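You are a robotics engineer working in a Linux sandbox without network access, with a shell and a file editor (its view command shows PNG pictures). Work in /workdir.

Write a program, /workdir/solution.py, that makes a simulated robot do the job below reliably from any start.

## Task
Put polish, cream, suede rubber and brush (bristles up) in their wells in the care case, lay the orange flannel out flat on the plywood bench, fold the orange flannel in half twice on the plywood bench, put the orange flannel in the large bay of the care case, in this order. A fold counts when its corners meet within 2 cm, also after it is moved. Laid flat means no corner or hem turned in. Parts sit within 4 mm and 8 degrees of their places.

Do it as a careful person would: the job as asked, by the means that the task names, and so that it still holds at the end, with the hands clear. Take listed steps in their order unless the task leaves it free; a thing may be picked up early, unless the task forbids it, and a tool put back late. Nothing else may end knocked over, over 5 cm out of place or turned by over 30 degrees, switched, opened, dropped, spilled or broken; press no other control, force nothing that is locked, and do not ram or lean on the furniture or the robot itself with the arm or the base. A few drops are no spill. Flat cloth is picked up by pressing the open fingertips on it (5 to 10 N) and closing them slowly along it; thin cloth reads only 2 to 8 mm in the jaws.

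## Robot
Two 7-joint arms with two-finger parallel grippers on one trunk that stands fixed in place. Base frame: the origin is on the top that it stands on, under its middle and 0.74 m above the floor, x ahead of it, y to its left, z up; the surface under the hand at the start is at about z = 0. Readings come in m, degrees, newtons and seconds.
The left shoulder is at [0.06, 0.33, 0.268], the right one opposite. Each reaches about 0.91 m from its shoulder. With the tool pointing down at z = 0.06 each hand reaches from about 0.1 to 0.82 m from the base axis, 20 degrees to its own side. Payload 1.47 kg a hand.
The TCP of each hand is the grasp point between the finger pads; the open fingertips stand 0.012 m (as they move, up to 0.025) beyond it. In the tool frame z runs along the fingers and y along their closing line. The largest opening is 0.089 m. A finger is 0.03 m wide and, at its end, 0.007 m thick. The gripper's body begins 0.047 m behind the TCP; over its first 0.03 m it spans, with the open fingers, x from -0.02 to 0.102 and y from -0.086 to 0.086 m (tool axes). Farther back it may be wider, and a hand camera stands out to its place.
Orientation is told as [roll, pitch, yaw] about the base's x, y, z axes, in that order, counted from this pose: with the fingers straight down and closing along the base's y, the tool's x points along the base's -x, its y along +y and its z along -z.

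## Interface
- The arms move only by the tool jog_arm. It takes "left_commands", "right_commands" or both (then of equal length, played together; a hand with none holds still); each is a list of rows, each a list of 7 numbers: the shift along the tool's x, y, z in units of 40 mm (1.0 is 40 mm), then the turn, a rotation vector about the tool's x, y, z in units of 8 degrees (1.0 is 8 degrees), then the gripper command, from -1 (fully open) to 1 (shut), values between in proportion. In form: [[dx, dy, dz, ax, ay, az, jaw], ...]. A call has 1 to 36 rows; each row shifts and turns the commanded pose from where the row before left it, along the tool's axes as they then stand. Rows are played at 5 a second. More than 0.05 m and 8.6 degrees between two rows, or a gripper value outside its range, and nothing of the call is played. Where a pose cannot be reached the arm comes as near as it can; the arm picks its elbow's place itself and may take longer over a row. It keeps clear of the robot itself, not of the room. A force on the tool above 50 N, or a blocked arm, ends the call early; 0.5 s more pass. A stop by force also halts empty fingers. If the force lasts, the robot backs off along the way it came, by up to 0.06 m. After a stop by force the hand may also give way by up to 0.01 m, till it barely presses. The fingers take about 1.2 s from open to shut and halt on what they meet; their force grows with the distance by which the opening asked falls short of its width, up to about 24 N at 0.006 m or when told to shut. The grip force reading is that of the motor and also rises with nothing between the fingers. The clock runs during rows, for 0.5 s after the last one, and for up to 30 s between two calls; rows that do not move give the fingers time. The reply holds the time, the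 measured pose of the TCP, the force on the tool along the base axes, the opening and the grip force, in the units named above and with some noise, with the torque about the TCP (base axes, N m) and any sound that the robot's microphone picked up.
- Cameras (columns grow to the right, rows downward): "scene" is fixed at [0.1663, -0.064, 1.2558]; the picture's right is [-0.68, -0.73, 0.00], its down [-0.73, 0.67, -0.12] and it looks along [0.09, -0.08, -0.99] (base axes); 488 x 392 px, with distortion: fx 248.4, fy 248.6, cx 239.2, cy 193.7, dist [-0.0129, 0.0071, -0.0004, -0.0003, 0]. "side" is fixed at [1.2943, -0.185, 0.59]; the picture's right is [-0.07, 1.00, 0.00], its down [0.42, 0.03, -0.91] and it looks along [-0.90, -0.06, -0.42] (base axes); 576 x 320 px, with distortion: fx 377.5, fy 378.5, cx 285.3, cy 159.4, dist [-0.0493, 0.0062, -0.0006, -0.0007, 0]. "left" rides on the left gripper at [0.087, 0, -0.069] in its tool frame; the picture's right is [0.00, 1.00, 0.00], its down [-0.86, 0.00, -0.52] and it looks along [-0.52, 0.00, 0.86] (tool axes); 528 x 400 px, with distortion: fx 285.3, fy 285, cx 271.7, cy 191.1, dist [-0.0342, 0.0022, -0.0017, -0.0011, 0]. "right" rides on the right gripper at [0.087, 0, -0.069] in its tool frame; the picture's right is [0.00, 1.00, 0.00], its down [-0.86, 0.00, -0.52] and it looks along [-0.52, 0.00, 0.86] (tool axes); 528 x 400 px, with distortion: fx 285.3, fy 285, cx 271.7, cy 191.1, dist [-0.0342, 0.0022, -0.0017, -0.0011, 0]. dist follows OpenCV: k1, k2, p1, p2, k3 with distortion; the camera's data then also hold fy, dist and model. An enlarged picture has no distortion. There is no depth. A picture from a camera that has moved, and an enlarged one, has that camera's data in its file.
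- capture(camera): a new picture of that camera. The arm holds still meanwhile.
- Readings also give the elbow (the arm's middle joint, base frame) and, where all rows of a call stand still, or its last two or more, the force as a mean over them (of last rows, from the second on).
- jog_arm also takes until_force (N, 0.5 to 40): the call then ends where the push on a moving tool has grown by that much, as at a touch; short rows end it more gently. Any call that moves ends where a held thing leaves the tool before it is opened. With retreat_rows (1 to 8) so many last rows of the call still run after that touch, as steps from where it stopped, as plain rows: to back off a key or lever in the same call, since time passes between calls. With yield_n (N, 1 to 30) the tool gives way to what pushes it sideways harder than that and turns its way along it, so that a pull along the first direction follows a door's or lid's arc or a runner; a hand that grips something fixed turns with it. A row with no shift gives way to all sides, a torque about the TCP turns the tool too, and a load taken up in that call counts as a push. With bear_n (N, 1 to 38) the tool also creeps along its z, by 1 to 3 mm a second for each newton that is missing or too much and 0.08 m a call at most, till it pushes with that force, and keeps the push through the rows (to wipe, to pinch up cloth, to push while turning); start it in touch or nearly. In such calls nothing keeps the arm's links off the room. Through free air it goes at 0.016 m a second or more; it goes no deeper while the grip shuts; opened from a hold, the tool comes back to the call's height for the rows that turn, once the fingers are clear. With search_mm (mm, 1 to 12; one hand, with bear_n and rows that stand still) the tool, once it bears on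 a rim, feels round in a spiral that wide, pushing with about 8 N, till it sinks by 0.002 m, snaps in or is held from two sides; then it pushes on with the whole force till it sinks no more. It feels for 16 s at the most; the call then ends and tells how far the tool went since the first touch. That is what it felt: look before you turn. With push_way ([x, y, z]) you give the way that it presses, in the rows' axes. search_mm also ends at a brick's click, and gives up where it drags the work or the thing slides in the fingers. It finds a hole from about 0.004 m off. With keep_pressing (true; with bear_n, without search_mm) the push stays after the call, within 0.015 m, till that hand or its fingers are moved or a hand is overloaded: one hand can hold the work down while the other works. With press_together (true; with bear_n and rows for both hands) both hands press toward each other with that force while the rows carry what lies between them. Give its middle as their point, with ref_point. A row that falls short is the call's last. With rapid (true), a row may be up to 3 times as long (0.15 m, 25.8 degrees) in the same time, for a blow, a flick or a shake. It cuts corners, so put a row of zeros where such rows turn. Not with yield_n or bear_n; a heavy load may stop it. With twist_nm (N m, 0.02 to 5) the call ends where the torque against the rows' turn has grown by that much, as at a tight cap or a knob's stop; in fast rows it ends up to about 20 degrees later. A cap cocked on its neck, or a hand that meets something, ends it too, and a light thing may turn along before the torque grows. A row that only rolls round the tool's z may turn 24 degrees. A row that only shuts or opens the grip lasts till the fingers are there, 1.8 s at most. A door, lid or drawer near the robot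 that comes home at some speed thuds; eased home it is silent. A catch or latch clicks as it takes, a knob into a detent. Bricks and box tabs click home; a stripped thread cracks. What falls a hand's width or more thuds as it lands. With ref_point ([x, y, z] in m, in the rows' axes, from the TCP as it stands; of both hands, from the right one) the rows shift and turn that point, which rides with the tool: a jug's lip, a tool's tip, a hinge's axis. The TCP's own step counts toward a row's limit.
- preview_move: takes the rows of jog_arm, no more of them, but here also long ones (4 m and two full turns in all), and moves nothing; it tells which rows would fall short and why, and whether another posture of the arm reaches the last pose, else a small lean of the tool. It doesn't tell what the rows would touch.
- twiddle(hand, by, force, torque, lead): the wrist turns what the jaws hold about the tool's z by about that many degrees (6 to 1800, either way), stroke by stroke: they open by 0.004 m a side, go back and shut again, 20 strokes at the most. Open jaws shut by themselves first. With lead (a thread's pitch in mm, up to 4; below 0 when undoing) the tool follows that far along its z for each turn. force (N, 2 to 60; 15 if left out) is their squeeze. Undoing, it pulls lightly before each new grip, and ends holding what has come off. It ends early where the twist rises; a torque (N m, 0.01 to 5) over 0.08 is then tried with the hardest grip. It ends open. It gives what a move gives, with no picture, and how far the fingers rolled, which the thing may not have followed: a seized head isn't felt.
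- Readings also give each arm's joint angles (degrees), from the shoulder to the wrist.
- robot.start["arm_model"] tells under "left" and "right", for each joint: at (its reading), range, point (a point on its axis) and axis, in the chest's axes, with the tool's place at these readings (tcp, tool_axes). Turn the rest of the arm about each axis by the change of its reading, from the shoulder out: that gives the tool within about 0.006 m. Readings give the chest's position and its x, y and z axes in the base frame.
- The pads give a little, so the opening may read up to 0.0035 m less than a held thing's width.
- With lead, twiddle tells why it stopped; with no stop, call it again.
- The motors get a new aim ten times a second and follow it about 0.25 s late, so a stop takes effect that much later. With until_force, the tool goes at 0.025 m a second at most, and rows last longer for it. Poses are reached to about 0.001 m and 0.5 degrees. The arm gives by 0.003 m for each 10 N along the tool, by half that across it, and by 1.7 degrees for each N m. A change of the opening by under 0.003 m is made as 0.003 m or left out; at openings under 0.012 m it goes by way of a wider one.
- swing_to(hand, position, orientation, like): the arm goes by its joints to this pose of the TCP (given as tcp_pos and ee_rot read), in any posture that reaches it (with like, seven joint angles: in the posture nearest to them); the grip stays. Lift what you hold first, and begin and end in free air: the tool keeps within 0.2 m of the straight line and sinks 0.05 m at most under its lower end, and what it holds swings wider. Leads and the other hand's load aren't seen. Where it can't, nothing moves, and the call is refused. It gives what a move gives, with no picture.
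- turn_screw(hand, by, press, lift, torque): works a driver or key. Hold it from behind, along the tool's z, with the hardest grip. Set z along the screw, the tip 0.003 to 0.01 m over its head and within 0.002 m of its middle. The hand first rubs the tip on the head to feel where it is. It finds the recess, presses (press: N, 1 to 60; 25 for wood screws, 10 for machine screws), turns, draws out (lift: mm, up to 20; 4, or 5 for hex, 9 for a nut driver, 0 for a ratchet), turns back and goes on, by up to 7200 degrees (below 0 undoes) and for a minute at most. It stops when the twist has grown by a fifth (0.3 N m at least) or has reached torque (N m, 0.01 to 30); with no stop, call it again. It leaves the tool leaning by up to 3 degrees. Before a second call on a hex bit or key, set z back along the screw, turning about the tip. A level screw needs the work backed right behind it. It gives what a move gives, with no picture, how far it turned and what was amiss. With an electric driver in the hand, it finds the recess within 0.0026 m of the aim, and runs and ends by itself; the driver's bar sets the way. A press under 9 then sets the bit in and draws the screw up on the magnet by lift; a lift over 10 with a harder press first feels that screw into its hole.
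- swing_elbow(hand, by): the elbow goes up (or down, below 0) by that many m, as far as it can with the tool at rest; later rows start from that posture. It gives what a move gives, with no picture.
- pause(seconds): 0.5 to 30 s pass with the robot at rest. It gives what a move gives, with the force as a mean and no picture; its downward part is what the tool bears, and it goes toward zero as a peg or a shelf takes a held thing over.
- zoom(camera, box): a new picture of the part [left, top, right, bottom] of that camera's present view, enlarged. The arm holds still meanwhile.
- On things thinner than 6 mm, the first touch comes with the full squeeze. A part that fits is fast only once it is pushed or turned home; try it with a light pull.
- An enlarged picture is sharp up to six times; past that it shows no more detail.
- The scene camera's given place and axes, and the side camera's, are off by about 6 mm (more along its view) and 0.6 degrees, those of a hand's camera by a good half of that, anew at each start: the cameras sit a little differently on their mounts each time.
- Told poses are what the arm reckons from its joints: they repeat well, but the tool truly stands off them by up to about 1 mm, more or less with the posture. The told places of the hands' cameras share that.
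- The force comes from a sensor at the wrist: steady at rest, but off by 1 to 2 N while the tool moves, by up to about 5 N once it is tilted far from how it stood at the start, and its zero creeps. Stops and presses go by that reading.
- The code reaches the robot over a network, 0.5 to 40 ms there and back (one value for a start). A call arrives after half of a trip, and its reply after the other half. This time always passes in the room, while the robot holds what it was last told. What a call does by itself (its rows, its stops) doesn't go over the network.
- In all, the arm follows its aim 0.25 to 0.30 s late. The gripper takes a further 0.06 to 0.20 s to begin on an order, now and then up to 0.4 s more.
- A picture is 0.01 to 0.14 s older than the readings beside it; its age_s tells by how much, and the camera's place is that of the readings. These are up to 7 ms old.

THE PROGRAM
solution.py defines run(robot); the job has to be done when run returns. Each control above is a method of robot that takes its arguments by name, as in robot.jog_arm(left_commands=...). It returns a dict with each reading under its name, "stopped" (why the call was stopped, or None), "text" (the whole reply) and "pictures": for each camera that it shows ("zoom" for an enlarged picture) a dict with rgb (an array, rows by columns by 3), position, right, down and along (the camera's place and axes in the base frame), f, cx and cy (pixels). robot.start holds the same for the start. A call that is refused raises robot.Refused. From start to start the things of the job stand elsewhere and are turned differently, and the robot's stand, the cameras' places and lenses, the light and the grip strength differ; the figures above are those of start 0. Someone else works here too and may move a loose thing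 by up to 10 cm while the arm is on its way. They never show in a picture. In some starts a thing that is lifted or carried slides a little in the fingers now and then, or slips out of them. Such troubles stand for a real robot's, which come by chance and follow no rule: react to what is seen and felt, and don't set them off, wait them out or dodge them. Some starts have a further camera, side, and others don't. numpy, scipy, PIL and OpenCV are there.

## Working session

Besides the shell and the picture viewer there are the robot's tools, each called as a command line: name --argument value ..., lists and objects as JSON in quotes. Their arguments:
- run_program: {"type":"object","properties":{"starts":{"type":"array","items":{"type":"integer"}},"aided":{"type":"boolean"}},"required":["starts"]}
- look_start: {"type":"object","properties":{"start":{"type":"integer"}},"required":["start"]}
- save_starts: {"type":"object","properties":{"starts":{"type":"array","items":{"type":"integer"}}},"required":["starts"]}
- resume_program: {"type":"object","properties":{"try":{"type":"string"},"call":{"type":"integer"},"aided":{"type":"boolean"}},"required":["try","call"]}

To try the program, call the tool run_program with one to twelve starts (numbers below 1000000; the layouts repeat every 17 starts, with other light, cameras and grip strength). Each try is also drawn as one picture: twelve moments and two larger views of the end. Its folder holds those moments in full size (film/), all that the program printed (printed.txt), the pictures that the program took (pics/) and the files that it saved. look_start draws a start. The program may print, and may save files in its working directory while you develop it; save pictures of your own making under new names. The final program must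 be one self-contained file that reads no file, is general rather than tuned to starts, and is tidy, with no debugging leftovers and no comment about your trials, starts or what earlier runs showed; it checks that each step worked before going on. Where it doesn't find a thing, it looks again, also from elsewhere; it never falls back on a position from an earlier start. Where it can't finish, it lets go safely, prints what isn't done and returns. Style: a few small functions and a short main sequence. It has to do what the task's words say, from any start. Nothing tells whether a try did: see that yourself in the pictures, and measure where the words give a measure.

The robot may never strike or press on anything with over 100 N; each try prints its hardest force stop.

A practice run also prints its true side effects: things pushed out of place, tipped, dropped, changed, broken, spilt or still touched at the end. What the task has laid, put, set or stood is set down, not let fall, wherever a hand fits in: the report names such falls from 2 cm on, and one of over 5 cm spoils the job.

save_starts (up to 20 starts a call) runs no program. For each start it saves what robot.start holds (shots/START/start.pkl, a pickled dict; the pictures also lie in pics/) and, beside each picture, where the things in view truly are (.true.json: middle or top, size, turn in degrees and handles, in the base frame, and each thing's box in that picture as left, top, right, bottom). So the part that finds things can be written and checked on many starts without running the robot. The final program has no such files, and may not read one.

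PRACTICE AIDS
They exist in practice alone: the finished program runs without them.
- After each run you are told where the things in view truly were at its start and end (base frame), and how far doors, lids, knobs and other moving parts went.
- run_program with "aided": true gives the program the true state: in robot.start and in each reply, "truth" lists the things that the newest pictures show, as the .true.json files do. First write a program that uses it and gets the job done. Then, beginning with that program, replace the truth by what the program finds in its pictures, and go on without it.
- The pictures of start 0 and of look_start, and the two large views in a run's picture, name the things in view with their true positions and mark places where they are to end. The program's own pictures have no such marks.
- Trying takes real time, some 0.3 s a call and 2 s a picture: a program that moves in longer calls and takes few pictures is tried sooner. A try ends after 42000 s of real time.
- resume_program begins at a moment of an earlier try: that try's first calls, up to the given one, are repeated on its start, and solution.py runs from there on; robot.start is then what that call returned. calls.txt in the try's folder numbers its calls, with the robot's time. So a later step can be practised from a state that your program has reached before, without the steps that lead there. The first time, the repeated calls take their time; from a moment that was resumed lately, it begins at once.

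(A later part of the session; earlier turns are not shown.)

```bash
cd /workdir; cat src/p1.py; cat src/p5.py
```

```text
"""Packs the boot-care case: the four parts into their wells, then the flannel is laid flat,
folded twice and put in the large bay.

A pose is [x, y, z, yaw, lean about x, lean about y, jaw opening] in metres and degrees.
Its yaw is not wrapped, so it also tells how far the wrist is wound.
"""
import itertools
from collections import namedtuple

import cv2
import numpy as np
from scipy import ndimage
from scipy.optimize import least_squares
from scipy.spatial.transform import Rotation

SIDE = {"left": 1, "right": -1}
OPEN = 0.0887
UP = np.array([0.0, 0.0, 1.0])
FINGERS_DOWN = np.diag([-1.0, 1.0, -1.0])


class Unfinished(Exception):
    """A step could not be done."""


class Mishap(Exception):
    """A move or a grip went wrong; the step can be tried again."""


# ---------------------------------------------------------------- geometry

def norm(v):
    return np.linalg.norm(v, axis=-1)


def unit(v):
    return np.asarray(v, float) / np.maximum(norm(v), 1e-12)[..., None]


def heading(degrees):
    a = np.radians(degrees)
    return np.stack([np.cos(a), np.sin(a), 0 * a], -1)


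def bearing(v):
    return np.degrees(np.arctan2(v[1], v[0]))


def wrap(angle, period=360):
    return (angle + period / 2) % period - period / 2


def turn(vector):
    """Rotation matrix of a rotation vector in degrees."""
    return cv2.Rodrigues(np.radians(np.array(vector, float)))[0]


def pose(xyz, yaw, jaw=OPEN, lean=0, toward=0):
    """The fingers point `lean` degrees off the vertical, toward that bearing."""
    return np.array([*xyz, yaw, *(lean * heading(toward - 90))[:2], jaw], float)


def axes(p):
    return turn([p[4], p[5], 0]) @ turn(p[3] * UP) @ FINGERS_DOWN


def pose_of(xyz, tool, jaw):
    hinge = np.cross(-UP, tool[:, 2])
    lean = unit(hinge) * np.degrees(np.arctan2(norm(hinge), -tool[2, 2]))
    return np.array([*xyz, bearing(turn(-lean) @ -tool[:, 0]), *lean[:2], jaw])


def shifted(p, by):
    return np.r_[p[:3] + by, p[3:]]


def drawn_back(p, by):
    return shifted(p, -by * axes(p)[:, 2])


def with_jaw(p, jaw):
    return np.r_[p[:6], jaw]


def tip_length(jaw):
    """How far the fingertips stand beyond the TCP."""
    return np.interp(jaw, [0, .018, .036, .053, .071, OPEN], [.0248, .0256, .0249, .0226, .0189, .0124])


def fingertips(p):
    return p[:3] + axes(p)[:, 2] * tip_length(p[6])


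# ---------------------------------------------------------------- room for the arms

UPPER_ARM, FOREARM = 0.2977, 0.3512
JOINT_LIMITS = np.array([[-120, -38, -175, 10, -150, 12, -168], [120, 110, 175, 176, 150, 170, 168]])  # off the wall
HAND_BALLS = np.array([
    [0, 0, .005, .022], [0, .035, -.04, .035], [0, -.035, -.04, .035], [0, .015, -.09, .045],
    [0, -.015, -.09, .045], [.091, 0, -.083, .024], [.055, 0, -.11, .015], [-.04, 0, -.103, .028],
    [0, 0, -.15, .045], [0, 0, -.2, .045], [0, 0, -.255, .058]])
POST_BALLS = np.array([[x, y, z, radius]
                       for x, y, radius, top in ((.06, .33, .06, .3), (.06, -.33, .06, .3), (0, 0, .055, .7))
                       for z in np.arange(.02, top, .04)])


def posture(hand, p):
    """The joint angles for a pose with the elbow straight up, and the places of wrist, elbow and shoulder."""
    side, tool = SIDE[hand], axes(p)
    shoulder, along = np.array([0.06, 0.33 * side, 0.268]), tool[:, 2]
    heel = p[:3] - 0.247 * along
    forearm = unit((heel - shoulder) * [1, 1, 0]) - 0.5 * UP
    for _ in range(5):
        out = unit(forearm - forearm @ along * along)
        wrist = heel - 0.076 * out
        span, u = norm(wrist - shoulder), unit(wrist - shoulder)
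        v = unit(UP - u[2] * u)
        foot = np.clip((UPPER_ARM**2 + span**2 - FOREARM**2) / (2 * span), -UPPER_ARM, UPPER_ARM)
        upper = foot * u + np.sqrt(UPPER_ARM**2 - foot**2) * v
        line = unit(wrist - shoulder - upper)
        forearm = unit(line + 0.226 * (line @ v * u - line @ u * v))
    outward, across = heading(bearing(u)), heading(bearing(u) + 90)
    guess = p[3] - bearing(heel - shoulder) - 180 * side
    joints = [-side * bearing(u), bearing([upper[2], upper @ outward]) - 10.2, 0,
              22.95 + np.degrees(np.arccos(np.clip(unit(upper) @ line, -1, 1))),
              side * bearing([along @ np.cross(across, forearm), -along @ across]),
              np.degrees(np.arccos(forearm @ along)), side * (guess + wrap(bearing(out @ tool) - guess))]
    return np.array(joints), wrist, shoulder + upper, shoulder


def gap(a, b):
    a, b = a[..., :, None, :], b[..., None, :, :]
    return (norm(a[..., :3] - b[..., :3]) - a[..., 3] - b[..., 3]).min()


def arm_balls(hand, p):
    """Balls (x, y, z, radius) that cover hand and arm, and their margin to the joint limits, posts and bench."""
    joints, wrist, elbow, shoulder = posture(hand, p)
    arm = np.r_[np.linspace(wrist, elbow, 5), np.linspace(elbow, shoulder, 4)[1:]]
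    balls = np.r_[np.c_[p[:3] + HAND_BALLS[:, :3] @ axes(p).T, HAND_BALLS[:, 3]], np.c_[arm, [0.06] * 7 + [0.125]]]
    slack = min((joints - JOINT_LIMITS[0]).min(), (JOINT_LIMITS[1] - joints).min())
    return balls, min(0.002 * slack, 0.642 - norm(wrist - shoulder), gap(balls[:-6], POST_BALLS),
                      (balls[3:, 2] - balls[3:, 3]).min())


def swept(hand, poses, parts):
    """The same along the straight lines between these poses."""
    path = [p for a, b in zip(poses, poses[1:]) for p in np.linspace(a, b, parts + 1)[1:]]
    balls, margins = zip(*(arm_balls(hand, p) for p in path))
    return np.array(balls), min(margins)


def room_of(bodies):
    """The smallest margin (m) of one or two arms, also to each other."""
    balls, margins = zip(*bodies)
    return min([*margins, *itertools.starmap(gap, itertools.combinations(balls, 2))])


def room(poses):
    return room_of(itertools.starmap(arm_balls, poses.items()))


def way_room(way, parts=3):
    return room_of(swept(hand, poses, parts) for hand, poses in way.items())


def wrist_yaws(hand, yaw, period=180):
    """The yaws a whole number of periods from this one that the wrist may have."""
    first = (SIDE[hand] * yaw + 60) % period - 60
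    return SIDE[hand] * np.arange(first, 400, period)


# ---------------------------------------------------------------- the arms

PARK = {"left": pose([0.42, 0.48, 0.22], 180), "right": pose([0.27, -0.69, 0.2], -220)}
AHEAD = {hand: pose([0.5, 0.33 * side, 0.28], 180 * side) for hand, side in SIDE.items()}
TRAVEL_HEIGHT = 0.135


def lifted(p):
    return shifted(p, UP * max(0, TRAVEL_HEIGHT - p[2]))


def row(a, b):
    """The jog_arm row from pose a to pose b."""
    tool = axes(a)
    spin = Rotation.from_matrix(tool.T @ axes(b)).as_rotvec(degrees=True)
    return np.r_[tool.T @ (b[:3] - a[:3]) / 0.04, spin / 8, np.clip(1 - 2 * b[6] / OPEN, -1, 1)].tolist()


def commands(hands, path):
    """The rows of each hand along a path of (step, hand, pose)."""
    return {hand + "_commands": [row(a, b) for a, b in zip(path[:, i], path[1:, i])] for i, hand in enumerate(hands)}


class Arms:
    """Moves the hands through absolute poses and takes their cameras' pictures."""

    def __init__(self, robot):
        self.robot, self.last, self.at, self.holding = robot, robot.start, {}, set()
        self.mount = {hand: np.zeros(6) for hand in SIDE}
        self.cast = {hand: np.zeros(3) for hand in SIDE}
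        for hand in SIDE:
            self.at[hand] = self.measured(hand, min(OPEN, self.width(hand)))

    def measured(self, hand, jaw):
        tool = Rotation.from_euler("xyz", self.last[hand + "_ee_rot"], degrees=True).as_matrix()
        p = pose_of(self.last[hand + "_tcp_pos"], tool @ FINGERS_DOWN, jaw)
        p[3] += 360 * SIDE[hand] * round((self.last[hand + "_joint angles"][6] - posture(hand, p)[0][6]) / 360)
        return p

    def width(self, hand):
        return self.last[hand + "_grip_width"]

    def force(self, hand):
        return np.array(self.last[hand + "_ft_force"])

    def path(self, way, step, degrees):
        """Both hands' poses in even steps from where they are through the poses of the way."""
        path = [np.array([self.at[hand] for hand in way])]
        for goal in np.stack([np.atleast_2d(poses) for poses in way.values()], 1):
            change = goal - path[-1]
            count = np.ceil(max(norm(change[:, :3]).max() / step, norm(change[:, 3:6]).max() / degrees, 1))
            path += list(np.linspace(path[-1], goal, int(count) + 1)[1:])
        return path

    def can_go(self, way):
        """Whether the robot itself finds every pose of the way in reach."""
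        try:
            return "every row is in reach" in self.robot.preview_move(**commands(way, np.array(self.path(way, 1, 50))))
        except self.robot.Refused:
            return False

    def move(self, way, step=0.04, rest=0, **options):
        """Goes straight through the poses given for each hand. False if the robot stopped early or fell short."""
        path = self.path(way, step, 7.5)
        path = np.array(path + [path[-1]] * rest)
        for first in range(0, len(path) - 1, 36):
            piece = path[first:first + 37]
            self.last = self.robot.jog_arm(**commands(way, piece), **options)
            stopped = self.last["stopped"]
            if stopped:
                break
        aims = dict(zip(way, piece[-1]))
        if not (stopped or options) and self.shortfall(aims) > 0.003:
            self.last = self.robot.pause(seconds=1.0)
        for hand, aim in aims.items():
            self.at[hand] = self.measured(hand, aim[6])
        return not stopped and (bool(options) or self.shortfall(aims) < 0.025)

    def shortfall(self, aims):
        return max(norm(aim[:3] - self.last[hand + "_tcp_pos"]) for hand, aim in aims.items())

    def feel(self, hand, force, radius_mm):
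        """Bears down on a rim and feels round for the hole."""
        p = self.at[hand]
        self.last = self.robot.jog_arm(**{hand + "_commands": [row(p, p)] * 3}, bear_n=force, search_mm=radius_mm,
                                       push_way=(-axes(p)[2]).tolist())
        self.at[hand] = self.measured(hand, p[6])

    def is_at(self, hand, p):
        return norm((self.at[hand] - p)[:3]) < 0.008 and norm((self.at[hand] - p)[3:6]) < 5

    def swing(self, hand, p):
        """Takes a hand through free air to a pose, with the elbow up. False if it does not get there."""
        if not self.is_at(hand, p):
            angles = Rotation.from_matrix(axes(p) @ FINGERS_DOWN).as_euler("xyz", degrees=True)
            try:
                self.last = self.robot.swing_to(hand=hand, position=p[:3].tolist(), orientation=angles.tolist(),
                                                like=posture(hand, p)[0].tolist())
            except self.robot.Refused:
                return False
            self.at[hand] = self.measured(hand, self.at[hand][6])
        return self.is_at(hand, p)

    def park(self, hand):
        return self.swing(hand, PARK[hand]) or self.swing(hand, AHEAD[hand]) and self.swing(hand, PARK[hand])

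    def travel(self, goals):
        """Takes hands up, across and down to these poses; an idle hand parks. False if they can't get there."""
        free = [hand for hand in SIDE if hand not in self.holding]
        low = {hand: lifted(self.at[hand]) for hand in free if self.at[hand][2] < TRAVEL_HEIGHT - 0.01}
        if low and not self.move(low):
            return False
        for parked in [[hand for hand in free if hand not in goals]] + [free] * (len(goals) == 2):
            if all(map(self.park, parked)) and all(self.swing(hand, lifted(p)) for hand, p in goals.items()):
                rest = {hand: p for hand, p in goals.items() if p[2] < TRAVEL_HEIGHT or p[6] != self.at[hand][6]}
                return not rest or self.can_go(rest) and self.move(rest)
        return False

    def picture(self, hand, at=None, half=0.1):
        """A picture from a hand's camera, enlarged to `half` metres round the point `at` if given."""
        if at is None:
            picture = self.robot.capture(camera=hand)["pictures"][hand]
        else:
            tool, whole = axes(self.at[hand]), self.robot.start["pictures"].get(hand)
            whole = whole or self.picture(hand)
            seen = (at - eye(self.at[hand])) @ tool @ EYE_AXES
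            middle = whole["f"] * seen[:2] / seen[2] + [whole["cx"], whole["cy"]]
            size = np.array(whole["rgb"].shape[1::-1])
            reach = size / 2 * min(1, whole["f"] * half / seen[2] / (size[1] / 2))
            middle = np.clip(middle, reach, size - reach)
            box = np.r_[middle - reach, middle + reach].round().astype(int).tolist()
            picture = self.robot.zoom(camera=hand, box=box)["pictures"]["zoom"]
        return dict(remounted(picture, self.mount[hand]), cast=self.cast[hand])


# ---------------------------------------------------------------- seeing the flannel and the bench

FLANNEL = 0.295  # its side
PITCH = 0.001  # of its maps
SHAPES = [([289, 288], [312, 308], 16), ([289, 138], [313, 156], 14), ([143, 141], [164, 160], 14)]  # box and dent, mm
FRONT = 0.16  # from the flat flannel's middle to the bench's front edge
OUT = 45  # the way out over the bench's cut corner
Site = namedtuple("Site", "case edge place")  # the case, the cut corner's middle, the flat flannel's middle
Tip = namedtuple("Tip", "at into doubt", defaults=[0])  # the doubt is small for the cloth's own corners
Flannel = namedtuple("Flannel", "middle yaw size dent share ridge outline tips")  # dent: from its box to its outline


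def on_case(points, case):
    """Which of these points lie on the case or close beside it."""
    return (np.abs((points - in_case(case, [0, -0.1], 0)) @ turn(case[2] * UP))[..., :2] < [0.12, 0.188]).all(-1)


def orange_in(picture, middle, half, case):
    """A map round `middle`: the flannel's mask (None if it is not there), and each pixel's place and steepness."""
    plan, places = from_above(picture, middle, half, PITCH)
    rg, gb, _ = colours(plan, 0.8)
    patches = blobs(smoothed((rg > 0.31) & (~on_case(places, case) | (gb > 0.45)), 3, 5), 900)
    mask = max(patches, key=lambda patch: (gb[patch] > 0.5).sum(), default=None)
    if mask is None or (gb[mask] > 0.5).sum() < 500:
        return None, places, None
    return ndimage.binary_fill_holes(mask), places, np.clip(np.percentile(gb[mask], 85) - gb, 0, 1)


def outline_of(mask, places):
    """Points a millimetre apart round a mask, anticlockwise."""
    points = ndimage.gaussian_filter1d(places[border(mask)], 1.0, axis=0, mode="wrap")
    points = points[::int(np.sign(np.cross(points, np.roll(points, -1, 0))[:, 2].sum())) or 1]
    points = np.r_[points, points[:1]]
    along = np.r_[0, np.cumsum(norm(np.diff(points, axis=0)))]
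    return np.stack([np.interp(np.arange(0, along[-1], 0.001), along, axis) for axis in points.T], 1)


def straight(points):
    """The direction of a row of points, and how far they stray from it."""
    offsets = points - points.mean(0)
    way = np.linalg.svd(offsets, full_matrices=False)[2][0]
    return way * np.sign(way @ offsets[-1]), norm(np.cross(offsets, way)).max()


def tips_of(outline, places, steepness):
    """The outline's corners. The cloth's own are square, with straight hems, and lie level; they come first."""
    before, after = unit(outline - np.roll(outline, 14, 0)), unit(np.roll(outline, -14, 0) - outline)
    bend = np.degrees(np.arctan2(np.cross(before, after)[:, 2], (before * after).sum(1)))
    tips = []
    for i in np.flatnonzero((bend == ndimage.maximum_filter1d(bend, 29, mode="wrap")) & (bend > 45)):
        ways, strays = zip(*(straight(outline[(i + way * np.arange(4, 30)) % len(outline)]) for way in (1, -1)))
        distance = norm(places - outline[i])
        slopes = [steepness[distance <= max(reach, distance.min())].mean() / 0.1 for reach in (0.02, 0.05)]
        angle = abs(wrap(bearing(ways[0]) - bearing(ways[1])))
        doubt = norm([(angle - 90) / 15, max(strays) / 0.0015, *slopes]) ** 2
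        tips.append(Tip(outline[i] * [1, 1, 0], bearing(sum(ways)), doubt))
    return sorted(tips, key=lambda tip: tip.doubt)


def ridge_of(steepness, inner):
    """How far the steepest square centimetre or two stand out from the cloth round them."""
    near, wide = (ndimage.gaussian_filter(steepness * inner, reach)[inner]
                  / ndimage.gaussian_filter(inner * 1.0, reach)[inner] for reach in (2.5, 16))
    return np.sort(near - wide)[-150:][0]


def flannel_in(picture, middle, half, case):
    """The flannel as this picture shows it round `middle`, or None."""
    mask, places, steepness = orange_in(picture, middle, half, case)
    if mask is None:
        return None
    outline, inner = outline_of(mask, places), ndimage.binary_erosion(mask, iterations=3)
    box = (x, y), size, yaw = cv2.minAreaRect(outline[:, :2].astype("f4") * 1000)
    corners = cv2.boxPoints(box) / 1000
    rim = np.linspace(corners, np.roll(corners, 1, 0), 20).reshape(-1, 1, 2)
    return Flannel(np.array([x / 1000, y / 1000, 0]), yaw + 90 * (size[0] < size[1]), np.sort(size)[::-1] / 1000,
                   norm(rim - outline[:, :2]).min(1).max(), mask.sum() * (PITCH / FLANNEL) ** 2,
                   ridge_of(steepness, inner), outline, tips_of(outline, places[inner], steepness[inner]))


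def find_flannel(arms, case, guess):
    """Looks down on the flannel, first where it should be and then all over the bench."""
    for spot in [guess, *SEARCH_SPOTS[::-1], guess]:
        for _ in range(4):
            picture = next(views(arms, spot, 0.48, 0.24, slants=(0,)), None) or next(views(arms, spot, 0.4), None)
            flannel = picture and flannel_in(picture, spot + (0.002 + CASE_FLOOR * on_case(spot, case)) * UP, 0.3, case)
            if not flannel:
                break
            if norm(flannel.middle - spot) < 0.04:
                return flannel
            spot = flannel.middle
    raise Unfinished("the flannel was not found")


def has_shape(flannel, folds, jutting=False):
    """Whether the flannel lies as it should after so many folds, with nothing turned in. A jutting end may droop."""
    least, most, dent = SHAPES[folds]
    size, corners = flannel.size * 1000, sum(tip.doubt < 8 for tip in flannel.tips)
    fits = (size > np.subtract(least, 14 * jutting)).all() and (size < np.add(most, 4 * jutting)).all()
    smooth = flannel.dent * 1000 < dent + 8 * jutting and flannel.ridge < 0.18 + 0.07 * jutting
    return fits and smooth and (folds > 0 or corners >= 3)


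def corner_of(flannel, way):
    """The flannel's outermost point on this bearing."""
    return flannel.outline[np.argmax(flannel.outline @ heading(way))] * [1, 1, 0]


def end_of(flannel, way):
    """The middle of the flannel's side that faces about this way, and the way that it does face."""
    left, right = corner_of(flannel, way + 45), corner_of(flannel, way - 45)
    return Tip((left + right) / 2, way + wrap(bearing(left - right) - 90 - way))


def cut_corner_in(picture, middle):
    """The middle of the bench's cut far left corner and the x of its front edge; None if they are not in view."""
    plan, places = from_above(picture, middle, 0.22, PITCH)
    rg, gb, _ = colours(plan)
    wood = blobs(smoothed(rg + gb > 0.25, 5, 21), 20000)
    if not wood:
        return None
    rim = outline_of(wood[0], places)
    front, cut, left = ((rim @ heading(way)) for way in (0, OUT, 90))
    x, out, y = (np.median(far[far > far.max() - 0.006]) for far in (front, cut, left))
    length = np.sqrt(2) * (x + y) - 2 * out
    on_cut = np.count_nonzero(np.abs(cut - out) < 0.003) * 0.001
    if length < 0.1 or on_cut < 0.7 * length or max(x - middle[0], y - middle[1]) > 0.2:
        return None
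    return np.array([x, y, 0]) - (length / 2 - 0.002) * heading(OUT), x


def find_site(arms, case):
    """Measures the bench's cut corner, where the flannel can be gripped by its faces, and the free place beside it."""
    for aside in ([0, 0.4], [0, 0.48], [-0.06, 0.34], [0.05, 0.44], [0, 0.56], [0, 0.3]):
        spot = np.r_[case[:2] + aside, 0]
        for picture in itertools.islice(views(arms, spot, 0.4, hands=["left"], slants=(0,)), 2):
            if found := cut_corner_in(picture, spot):
                edge, front = found
                return Site(case, edge, np.array([front - FRONT, max(edge[1] - 0.2, case[1] + 0.245), 0]))
    raise Unfinished("the bench's corner was not found")
```

```bash
cd /workdir; cat dev/d2.py dev/dbg.py dev/cq.sh dev/g.py dev/only.py dev/mk.sh dev/ed.py dev/off.py
```

```text
import traceback
FILM=[]
def tr(): return TRUTH.get('orange flannel')
def corners(): return np.array(tr()['own_corners']) if tr() else np.zeros((4,3))
def keep(im,tag):
    im=im.copy(); cv2.putText(im,tag,(3,im.shape[0]-8),0,0.7*im.shape[0]/330,(255,255,255),2); cv2.imwrite('f%02d.jpg'%len(FILM),im[...,::-1]); FILM.append(tag)
def truth_text():
    if not tr(): return ''
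    C=corners(); o=tr()['lies_open']; g=sorted(round(1000*norm(C[i]-C[j])) for i,j in itertools.combinations(range(4),2))
    if 0.4<o<0.6 and g[1]<70:
        P=sorted(itertools.combinations(range(4),2),key=lambda p:norm(C[p[0]]-C[p[1]]))[:2]; P.sort(key=lambda p:-C[p[0]][1])
        return 'open %.2f top-low %s'%(o,[(np.sign(C[j][2]-C[i][2]+1e-6)*(C[j]-C[i])*1000).round().astype(int).tolist() for i,j in P])
    if g[-1]<70: return 'open %.2f G %d %s'%(o,g[-1],np.c_[((C-C.mean(0))@turn(45*UP))[:,:2]*1000,C[:,2]*1000].round().astype(int).tolist())
    return 'open %.2f g %s z %s'%(o,g[:2],(C[:,2]*1000).round().astype(int).tolist())
LASTF=[None]
_fi=flannel_in
def flannel_in(picture,middle,half,case):
    r=_fi(picture,middle,half,case); LASTF[0]=(picture,middle,r); return r
def show(tag):
    picture,middle,r=LASTF[0]
    if r is None: keep(picture['rgb'],tag+' none'); return
    half=max(0.12,r.size[0]*0.68); plan,pl=from_above(picture,r.middle+0.002*UP,half,half/165); im=plan['rgb'].copy(); px=lambda q:tuple(((q-pl[0,0])[:2]/(half/165)).round().astype(int).tolist())
    if tr():
        for i,k in enumerate(on_plane(picture,project(picture,corners()),0.002)): cv2.circle(im,px(k),3,(0,255,255),1)
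    for t in r.tips[:6]: cv2.putText(im,'%.0f'%t.doubt,px(t.at-0.012*heading(t.into)),0,0.5,(255,255,255),1)
    n=len(FILM); keep(im,'%d %s %.2f'%(n,tag,tr()['lies_open'] if tr() else 0)); pickle.dump((picture,tr(),middle),open('top_%02d%s.pkl'%(n,tag),'wb'))
    log('#%d %s t%.0f'%(n,tag,ARMS[0].robot.clock),(r.size*1000).round().astype(int).tolist(),'dent %.0f r%.0f s%.0f'%(r.dent*1000,r.ridge*100,r.share*100),[k for k in range(3) if has_shape(r,k)],truth_text())
_ff=find_flannel
def find_flannel(*a):
    r=_ff(*a); show('f')
    if len(FILM)>LIMIT or ARMS[0].robot.clock>TMAX: raise Unfinished('practice limit')
    return r
LIMIT=40; TMAX=1500
_trl=trail
def trail(*a):
    log('   TRAIL'); return _trl(*a)
PAIR=['']; SP=[0]
_hs=hem_spots
def hem_spots(tips,m):
    a,b=tips
    p=LASTF[0][0]; K=on_plane(p,project(p,corners()),0.002)
    nm=lambda q:('abcd'[np.argmin(norm((K-q.at)[:,:2]))] if norm((K-q.at)[:,:2]).min()<0.015 else 'F')+'%.0f'%q.doubt
    PAIR[0]='%s-%s'%(nm(a),nm(b)); PAIR[0]+='<' if m[0]>0.035 else '>' if m[1]>0.035 else ''; SP[0]=_hs(tips,m); return SP[0]
def mishap_logged(name):
    f=globals()[name]
    def g(*a):
        log(name) if name!='flatten' else 0
        try: return f(*a)
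        except Mishap as e:
            tb=traceback.extract_tb(e.__traceback__); log('  MISHAP t%.0f'%ARMS[0].robot.clock,'>'.join('%s:%d'%(t.name,t.lineno) for t in tb[1:] if t.name!='g'),[a[0].width(h) for h in SIDE]); raise
    globals()[name]=g
for _n in ('flatten','fold_once','fold_again','put_in_bay'): mishap_logged(_n)
_pi=pinch
_pr=press
Z={}
def press(arms,poses,f):
    _pr(arms,poses,f); Z.clear(); Z.update({h[0]+('%d'%round(float(norm(arms.at[h][4:6]))/12) if norm(arms.at[h][4:6])>6 else ''):round(1000*float(standing(arms.at[h])),1) for h in poses})
def pinch(arms,poses,*a):
    r=None; PAIR[0]+=''.join('/%d'%wrap(q[3]-90-SP[0][h].into,180).round() for h,q in poses.items()).replace('/0/0','') if PAIR[0] else ''
    try: r=_pi(arms,poses,*a); return r
    finally: log('   pinch' if r else '   NOPINCH',PAIR[0],' '.join('%s=%s'%z for z in Z.items()),[round(1000*arms.width(h),1) for h in poses if arms.width(h)<0.03]); PAIR[0]=''
_sq=squeeze
def squeeze(arms,hands,jaws,force):
    _sq(arms,hands,jaws,force)
    if force==8 and min(arms.width(h) for h in hands)<=PLEAT: log('   empty%d'%(jaws[0]*1000),[round(1000*arms.width(h),1) for h in hands])
_st=stretch
def stretch(arms,s,m):
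    r=_st(arms,s,m)
    if abs(r-0.26)>0.008: log('   sp %.0f>%.0f'%(1000*s,1000*r))
    return r
_sp=spread
def spread(arms,site,spots,final):
    r=_sp(arms,site,spots,final)
    if r and final: log('   EDGE')
    return r
_pn=pin
def pin(a,w):
    _pn(a,w)
_be=begin
def begin(arms,o):
    r=_be(arms,o)
    if r is None: log('   no:'+PAIR[0]); PAIR[0]=''
    return r
_fs=find_site
def find_site(arms,case):
    r=_fs(arms,case); c=np.array(TRUTH['wooden care case']['centre']) if 'wooden care case' in TRUTH else np.r_[case[:2]-[0,0.1],0]
    log('site',case.round(3),'edge err out/along',((r.edge-c-[0.1005,0.5675,0])@turn(45*UP)*1000)[:2].round(1),'front err %.1f'%(1000*(r.place[0]+FRONT-c[0]-0.155)),'cast',arms.cast,'mount',arms.mount); return r
_gf=grip_faces
def grip_faces(arms,*a): r=_gf(arms,*a); log('   faces',arms.width('left'),arms.force('left')); return r
_run=run
def run(robot):
    _run(robot); log('END t%.0f'%ARMS[0].robot.clock,truth_text())
import builtins, pickle
np.set_printoptions(precision=4, suppress=True, linewidth=200)
_log=open('log.txt','w')
def log(*a): builtins.print(*a,file=_log,flush=True)
TRUTH={}
class Spy:
    def __init__(s,r):
        s.r=r; s.start=r.start; s.Refused=r.Refused; s.clock=0; TRUTH.update({t['name']:t for t in r.start.get('truth',[])})
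    def __getattr__(s,n):
        def f(**kw):
            try: o=getattr(s.r,n)(**kw)
            except s.Refused as e: log('  REFUSED t',s.clock,n,kw.get('hand'),np.round(kw.get('position',0),2),str(e)[:160]); raise
            pass; TRUTH.update({t['name']:t for t in o.get('truth',[])}); s.clock=o.get('clock',s.clock)
            if o.get('stopped') and 'until_force' not in kw and 'search_mm' not in kw: log('  STOP t',s.clock,o['stopped'][:100],n,{k:v for k,v in kw.items() if 'commands' not in k},[o[h+'_joint angles'] for h in SIDE])
            if n=='swing_to' and np.abs(np.array(o[kw['hand']+'_joint angles'])-kw['like']).max()>15: log('  POSTURE',kw['hand'],np.round(kw['position'],2),np.round(kw['like']),o[kw['hand']+'_joint angles'])
            return o
        return f
_move=Arms.move
def _m(s,way,*a,**kw):
    ok=_move(s,way,*a,**kw)
    for h,w in way.items():
        e=s.at[h]-np.atleast_2d(w)[-1]
        if not s.last['stopped'] and 'bear_n' not in kw and (norm(e[:3])>0.011 or norm(e[3:6])>2.5): log('  SHORT t',s.last['clock'],h,np.atleast_2d(w)[-1],e,s.last[h+'_joint angles'],s.last[h+'_ft_force'],s.last['text'][:200].split('clock')[0])
    return ok
Arms.move=_m
def traced(name,fmt):
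    f=globals()[name]
    def g(*a,**k):
        r=f(*a,**k)
        try: log(name,'t=%.0f'%(ARMS[0].last['clock']),fmt(r,*a))
        except Exception as e: log(name,'fmt error',repr(e))
        return r
    globals()[name]=g
ARMS=[]
_init=Arms.__init__
def _i(s,r): _init(s,Spy(r)); ARMS.append(s)
Arms.__init__=_i
TN={'polish':'red polish tin','cream':'blue cream jar','rubber':'grey suede rubber','brush':'shoe brush'}
_on=outline_near
NF=[0]
def outline_near(name,picture,place,within):
    r=_on(name,picture,place,within)
    if r is None: NF[0]+=1; log('  no outline',name,NF[0]); pickle.dump((name,picture,place),open('fail%d.pkl'%NF[0],'wb'))
    return r
_tr=Arms.travel
def _t(s,goals,*a):
    r=_tr(s,goals,*a)
    if not r: log('  no travel t',s.last['clock'],{h:p[:6].round(2).tolist() for h,p in goals.items()})
    return r
Arms.travel=_t
def terr(n,m):
    t=TRUTH.get(TN[n]); return ((m-t['centre'])*1e3).round(1).tolist()+[t['tilt']] if t else None
_feel=Arms.feel
def _f(s,h,*a): z=s.at[h].copy(); _feel(s,h,*a); log('  feel',((s.at[h]-z)[:3]*1e3).round(1),s.last['text'][:160].split('clock')[0].strip())
Arms.feel=_f
traced('measure_part',lambda r,a,n,p,c:(n,r and (r[0].round(3).tolist(),round(tilt(r[1][:,2])),terr(n,r[0]))))
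traced('approach',lambda r,a,n,pl:'%s %s %s of %d'%(r[0],r[1][:6].round(2).tolist(),r[2][3:6].round(0),len(pl)))
traced('still_there',lambda r,p,n,pt:bool(r))
traced('case_still_at',lambda r,p,c:(r,r or pickle.dump((p,c),open('case%.0f.pkl'%ARMS[0].last['clock'],'wb'))))
traced('pick',lambda r,a,h,g,w:(r,a.width(h)))
_bo=back_off
def back_off(arms,hand,jaw): log('  release at',arms.at[hand][:3],arms.force(hand),arms.width(hand)); _bo(arms,hand,jaw)
#!/bin/bash
# cq.sh RUN [extra grep -v]: compact cloth log
cd /workdir; dev/cl.sh $1 "REFUSED|POSTURE|^site|no travel|${2:-^zzz}" | sed 's/stopped in row.*left the tool.*/left the tool/; s/:[0-9]*>/>/g; s/ open / /; s/ dent / d/; s/ f t/ t/; s/ g \[.*//; s/ k t[0-9]* .*\] \(0\.[0-9]*\).*/k/; s/^\(  SHORT t [0-9.]* [a-z]*\).*/\1/; s/ \[\] / /' | tr '\n' ' ' | sed 's/#\([0-9]*\) t/\n#\1 t/g; s/==/\n==/g; s/  */ /g' | sed 's/ \[\[[-0-9][^ ]*\]\]\]*//; s/ top-low//; s/faces \([0-9.]*\) \[[^]]*\]/faces \1/; s/NOPINCH /x/g; s/ \[\]//g; s/pinch //g; s/ s[0-9]* / /; s/fold_once\|fold_again\|put_in_bay//'; echo
import sys,glob,cv2; sys.path.insert(0,'/workdir/dev')
from view import grid
F=[]
for a in sys.argv[3:]:
    run,nums=a.split(':'); F+=['/workdir/runs/%s/f%02d.jpg'%(run,int(n)) for n in nums.split(',')]
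w=int(sys.argv[2]); grid([cv2.imread(f)[...,::-1] for f in F],int(sys.argv[1]),w,w)
TMAX=640
def pack_parts(arms):
    case=find_case(arms)
    for hand in SIDE: calibrate(arms,hand,case)
    return case
TMAX=560
_fo=fold_once
def fold_once(*a): raise Unfinished('flat')
#!/bin/bash
cd /workdir; cat src/p*.py dev/dbg.py "$@" > solution.py; python -c "import ast;ast.parse(open('solution.py').read())"
def sub(f,a,b):
    f='/workdir/'+f; s=open(f).read(); assert s.count(a)==1,(f,a,s.count(a)); open(f,'w').write(s.replace(a,b))
def between(f,a,b,new):
    f='/workdir/'+f; s=open(f).read(); i=s.index(a); j=s.index(b,i+1) if b else len(s); open(f,'w').write(s[:i]+new+s[j:])
import os,sys,pickle,glob,json,time
sys.path.insert(0,'/workdir/dev')
from view import grid
for _f in sorted(glob.glob('/workdir/src/p*.py')): exec(open(_f).read())
np.set_printoptions(precision=3, suppress=True, linewidth=200)
def loadpic(f):
    j=json.load(open(f[:-4]+'.json')); p={k:(np.array(v) if isinstance(v,list) else v) for k,v in j.items()}; p['rgb']=cv2.imread(f)[...,::-1].copy(); p['cast']=np.zeros(3); return p
```

```bash
cd /workdir; cat src/p4.py; ls runs/062_start37; grep -n "bear_n" runs/062_start37/calls.txt | tail -30 | cut -c1-220
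```

```text
# ---------------------------------------------------------------- packing the parts

GRIP_HEIGHTS = {"polish": 0.0155, "cream": 0.024, "rubber": 0.0135, "brush": 0.0085}  # of the fingertips
CARRY_HEIGHT = 0.066  # of a carried part's underside
BOARD = [-0.055, -0.1, 0.34, 0.38, BOARD_TOP]  # blocks in the case's frame: middle, size, top
CASE_BLOCKS = [BOARD, [0, 0, 0.2, 0.14, INSERT_TOP], [0, -0.1, 0.21, 0.35, CASE_FLOOR],
               *([x, -0.1, 0.007, 0.35, 0.042] for x in (-0.1015, 0.1015)),
               *([0, y, 0.21, 0.007, 0.042] for y in (-0.2715, -0.0725, 0.0715))]


def solids(case, parts):
    """(middle, axes, size, is round) of all that a finger must not hit."""
    blocks = [(in_case(case, (x, y), 0), turn(case[2] * UP), np.array([long, wide, 2 * top]), False)
              for x, y, long, wide, top in CASE_BLOCKS]
    return blocks + [(middle, frame, SIZES[name], name in LIDS) for name, (middle, frame) in parts.items()]


def clearance(p, things):
    """The least distance of the fingers and the gripper's body from these solids and the bench."""
    end, half = tip_length(p[6]), p[6] / 2
    fingers = [[x, side * (half + thick), end - back] for x in np.linspace(-0.015, 0.015, 5) for side in (-1, 1)
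               for thick, back in ((0, 0), (0.007, 0), (0.007, 0.008), (0.015, 0.01), (0.016, 0.02), (0.02, 0.035))]
    body = list(itertools.product((-0.02, 0.04, 0.1), (-0.02, 0.02), [-0.047])) + [(0, -.07, -.04), (0, .07, -.04)]
    points = p[:3] + np.r_[fingers, body] @ axes(p).T
    least = points[:, 2].min()
    for middle, frame, size, is_round in things:
        local = np.abs((points - middle) @ frame)
        if is_round:
            local[:, :2] = np.c_[norm(local[:, :2]), np.zeros(len(local))]
        beyond = local - size / 2
        least = min(least, (norm(np.maximum(beyond, 0)) + np.minimum(beyond.max(1), 0)).min())
    return least


def closing_lines(name, frame):
    """(direction, width) of each nearly level line along which the jaws can shut on a part."""
    if name in BLOCKS:
        return [(line, size) for line, size in zip(frame.T, SIZES[name]) if size < 0.07 and abs(line[2]) < 0.6]
    lying = tilt(frame[:, 2]) > 50
    return [(line, SIZES[name][0]) for line in ([unit(np.cross(frame[:, 2], UP))] if lying else RING[:24:3] @ frame.T)]


def grips(name, middle, frame):
    """Yields (fingertips' middle, fingers' direction, closing line, width, direction to be turned up, cost)."""
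    size = SIZES[name]
    tops = [top for top in ([frame[:, 2], -frame[:, 2]] if name == "rubber" else [frame[:, 2]]) if tilt(top) < 125]
    for top, (line, width) in itertools.product(tops, closing_lines(name, frame)):
        sunk = min(0.003, 0.7 * size.min() - 0.02)
        if tilt(top) <= 50:
            shifts, rolls = ((0, -0.03, 0.03), (0, -18, 18)) if name == "brush" else ([0], [0])
            for lean, shift, roll in itertools.product((0, -14, 14, -26, 26), shifts, rolls):
                along, rolled = turn(line * lean) @ -top, turn(frame[:, 0] * roll)  # the jaws roll it as they shut
                edge = np.cross(line, along)
                higher = 0.01 * edge * np.sign(edge @ top) * abs(lean / 26) ** 0.5 + 0.0002 * abs(roll) * top
                tip = middle + rolled @ (top * (GRIP_HEIGHTS[name] - size[2] / 2) + higher + shift * frame[:, 0])
                cost = 0.0004 * abs(lean) + 0.2 * abs(shift) + 0.001 * abs(roll)
                yield tip, rolled @ along, rolled @ line, width, rolled @ top, cost
            continue
        down = -unit(UP - line[2] * line)
        if abs(line @ top) < 0.5:  # turned upright between the jaws, or nearly
            for lean, short in ((38, 0), (45, 0), (52, 0), (45, 0.35), (55, 0.35), (62, 0.35)):
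                along = turn(line * np.sign(line @ np.cross(top, UP)) * lean) @ -top
                yield middle + sunk * along, along, line, width, unit(top + short * UP), 0.01 * short
        elif name == "brush":  # tipped so far that it settles on its back
            yield middle + sunk * down, down, line, width, unit(top - down), 0
        for lean in (0, -25, 25):  # only moved to where there is more room
            along = turn(line * lean) @ down
            yield middle + sunk * along, along, line, width, UP, 0.1 + 0.0004 * abs(lean)


def reaches(hand, tcp, tool, jaw, things):
    """Yields (merit, pose) for each winding of the wrist that has room for this place of the tool."""
    p = pose_of(tcp, tool, jaw)
    free = clearance(p, things)
    for yaw in wrist_yaws(hand, p[3], 360) if free > -0.006 else []:
        p = np.r_[p[:3], yaw, p[4:]]
        margin = min(room({**PARK, hand: q}) for q in (p, lifted(drawn_back(p, 0.07))))
        if margin > 0:
            yield min(margin, 0.025) + 5 * min(free, 0.004) + 10 * min(free, 0), p


def half_height(name, frame):
    upward = np.abs(frame[2]) * SIZES[name] / 2
    return upward.sum() if name in BLOCKS else norm(upward[:2]) + upward[2]


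def carry_way(grip, release):
    """The poses of a low carry: straight up, across, and straight down to just above the place."""
    height = max(max(grip[2], release[2]) + 0.03, release[2] - CASE_FLOOR + CARRY_HEIGHT)
    return [np.r_[p[:2], height, p[3:6], 0] for p in (grip, release)] + [with_jaw(shifted(release, 0.015 * UP), 0)]


def carry_plans(name, part, targets, things):
    """(hand, pose at the grip, pose at the release, width) of ways to bring a part to a target, the best first."""
    middle, frame = part
    options = [(merit - cost, hand, p, width, up) for tip, along, line, width, up, cost in grips(name, *part)
               for across, hand in itertools.product((line, -line), SIDE) for merit, p in reaches(
                   hand, tip - along * tip_length(width), np.c_[np.cross(across, along), across, along],
                   width + 0.016, things)]
    plans = []
    for merit, hand, p, width, up in sorted(options, key=lambda option: -option[0])[:60]:
        level, ends = turn(unit(np.cross(up, UP)) * tilt(up)), []
        for floor, yaw in targets:
            carry = turn((yaw - bearing(level @ frame[:, 0])) * UP) @ level
            tcp = floor + UP * half_height(name, carry @ frame) + carry @ (p[:3] - middle)
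            only_moved = up is UP  # then a quarter turn gives the next grip a new chance
            ends += [(more - 0.00004 * abs(abs(q[3] - p[3]) - 90 * only_moved), q)
                     for more, q in reaches(hand, tcp, carry @ axes(p), width + 0.005, things)]
        plans += [(merit + more, hand, p, q, width) for more, q in sorted(ends, key=lambda end: -end[0])[:1]]
        if len(plans) == 20:
            break
    return [plan[1:] for plan in sorted(plans, key=lambda plan: -plan[0])]


def approach(arms, name, plans):
    """Takes a hand up to the part for the first plan that the robot can follow through. Returns that plan."""
    for hand, grip, release, width in plans:
        way = {hand: [grip, *carry_way(grip, release), release, drawn_back(release, 0.04)]}
        if way_room(way) > 0 and arms.travel({hand: with_jaw(drawn_back(grip, 0.07), OPEN)}) and arms.can_go(way):
            return hand, grip, release, width
    raise Unfinished(f"no hand has room to move the {name}")


def back_off(arms, hand, jaw):
    """Opens the jaws to this width and draws the hand back along its fingers."""
    arms.move({hand: with_jaw(arms.at[hand], jaw)}, rest=1)
    arms.move({hand: drawn_back(arms.at[hand], 0.04)}, step=0.015)


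def still_there(picture, name, part):
    found = outline_near(name, picture, part[0], 0.05)
    return found and np.abs(outline_misfit(name, *part, [(picture, found[0])])).mean() < 2.5


def pick(arms, hand, grip, width):
    """Goes down round a part and grips it. Backs off if the way is blocked or the width is wrong."""
    arms.move({hand: drawn_back(grip, 0.035)}, step=0.015, rest=2)
    if arms.move({hand: grip}, step=0.01, until_force=6) or norm((arms.at[hand] - grip)[:3]) < 0.003:
        arms.move({hand: with_jaw(arms.at[hand], 0)}, rest=2)
        if abs(arms.width(hand) - width) < 0.007:
            return True
    back_off(arms, hand, max(grip[6], arms.width(hand) + 0.008))
    return False


def lower(arms, hand, release, case=None):
    """Carries the gripped part low to its place and lowers it till it stands; into a well if the case is given."""
    *across, above = carry_way(arms.at[hand], release)
    if not arms.move({hand: across}, step=0.025) or case is not None and not case_still_at(arms.picture(hand), case):
        return False
    if arms.move({hand: above}, step=0.01, until_force=5):
        arms.move({hand: with_jaw(shifted(release, -0.003 * UP), 0)}, step=0.003, until_force=4)
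    if case is not None and 0.0055 < arms.at[hand][2] - release[2] < 0.014:
        arms.feel(hand, 6, 4)
    return arms.at[hand][2] - release[2] < 0.0055


def set_down(arms, hand, grip, release, case):
    """Sets the gripped part down at its place, or else back where it was. Returns the pose at which it let go."""
    if not lower(arms, hand, release, case) and arms.width(hand) > 0.01:
        lower(arms, hand, grip)
        arms.move({hand: shifted(arms.at[hand], -0.1 * UP)}, until_force=3)
    let_go = arms.at[hand]
    back_off(arms, hand, max(arms.width(hand) + 0.006, release[6]))
    return let_go


def is_seated(name, part, case):
    middle, frame = part
    off = middle - in_case(case, WELLS[name], CASE_FLOOR + SIZES[name][2] / 2)
    askew = abs(wrap(bearing(frame[:, 0]) - case[2] - 90, 180)) if name in BLOCKS else 0
    return norm(off[:2]) < 0.0035 and abs(off[2]) < 0.004 and abs(frame[2, 2]) > 0.995 and askew < 6


def targets_for(name, frame, case):
    """(point of the floor, yaw) for a level part in its well, or for a tilted one in the large bay."""
    if abs(frame[2, 2]) > 0.995:
        yaws = (90, 270) if name in BLOCKS else range(0, 360, 15)
        return True, [(in_case(case, WELLS[name], CASE_FLOOR), case[2] + yaw) for yaw in yaws]
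    return False, [(in_case(case, np.add(BAY, [-0.01, 0.01]), CASE_FLOOR), yaw) for yaw in range(0, 360, 30)]


def pack(arms, name, parts, case):
    """Seats a part in its well, first standing it up in the large bay if need be. Returns the case's place."""
    doubted = None
    for _ in range(12):
        part = parts[name]
        if is_seated(name, part, case) or is_seated(name, part, case := find_case(arms, case)):
            return case
        to_well, targets = targets_for(name, part[1], case)
        things = solids(case, {other: place for other, place in parts.items() if other != name})
        hand, grip, release, width = approach(arms, name, carry_plans(name, part, targets, things))
        unmoved = doubted is not None and norm(doubted - part[0]) < 0.004
        if not (unmoved or still_there(arms.picture(hand), name, part)):
            doubted = part[0]
        elif pick(arms, hand, grip, width):
            let_go = set_down(arms, hand, grip, release, case if to_well else None)
            parts[name] = np.r_[fingertips(let_go)[:2], 0.03], part[1]
        parts[name] = find_part(arms, name, parts, case)
    raise Unfinished(f"the {name} is not in its well")


def pack_parts(arms):
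    """Finds the case and the parts and seats them in the task's order. Returns the case's place."""
    case = find_case(arms)
    for hand in SIDE:
        calibrate(arms, hand, case)
    parts = {}
    for name in WELLS:
        parts[name] = find_part(arms, name, parts, case)
    for name in WELLS:
        case = pack(arms, name, parts, case)
    return case


calls.txt
f00.jpg
f01.jpg
f02.jpg
f03.jpg
f04.jpg
f05.jpg
f06.jpg
f07.jpg
f08.jpg
f09.jpg
f10.jpg
f11.jpg
f12.jpg
f13.jpg
f14.jpg
f15.jpg
f16.jpg
f17.jpg
f18.jpg
f19.jpg
f20.jpg
f21.jpg
f22.jpg
f23.jpg
f24.jpg
f25.jpg
f26.jpg
f27.jpg
f28.jpg
f29.jpg
f30.jpg
f31.jpg
f32.jpg
f33.jpg
f34.jpg
f35.jpg
f36.jpg
f37.jpg
film
film.png
log.txt
pics
printed.txt
solution.py
top_00f.pkl
top_01f.pkl
top_02f.pkl
top_03f.pkl
top_04f.pkl
top_05f.pkl
top_06f.pkl
top_07f.pkl
top_08f.pkl
top_09f.pkl
top_10f.pkl
top_11f.pkl
top_12f.pkl
top_13f.pkl
top_14f.pkl
top_15f.pkl
top_16f.pkl
top_17f.pkl
top_18f.pkl
top_19f.pkl
top_20f.pkl
top_21f.pkl
top_22f.pkl
top_23f.pkl
top_24f.pkl
top_25f.pkl
top_26f.pkl
top_27f.pkl
top_28f.pkl
top_29f.pkl
top_30f.pkl
top_31f.pkl
top_32f.pkl
top_33f.pkl
top_34f.pkl
top_35f.pkl
top_36f.pkl
top_37f.pkl
```

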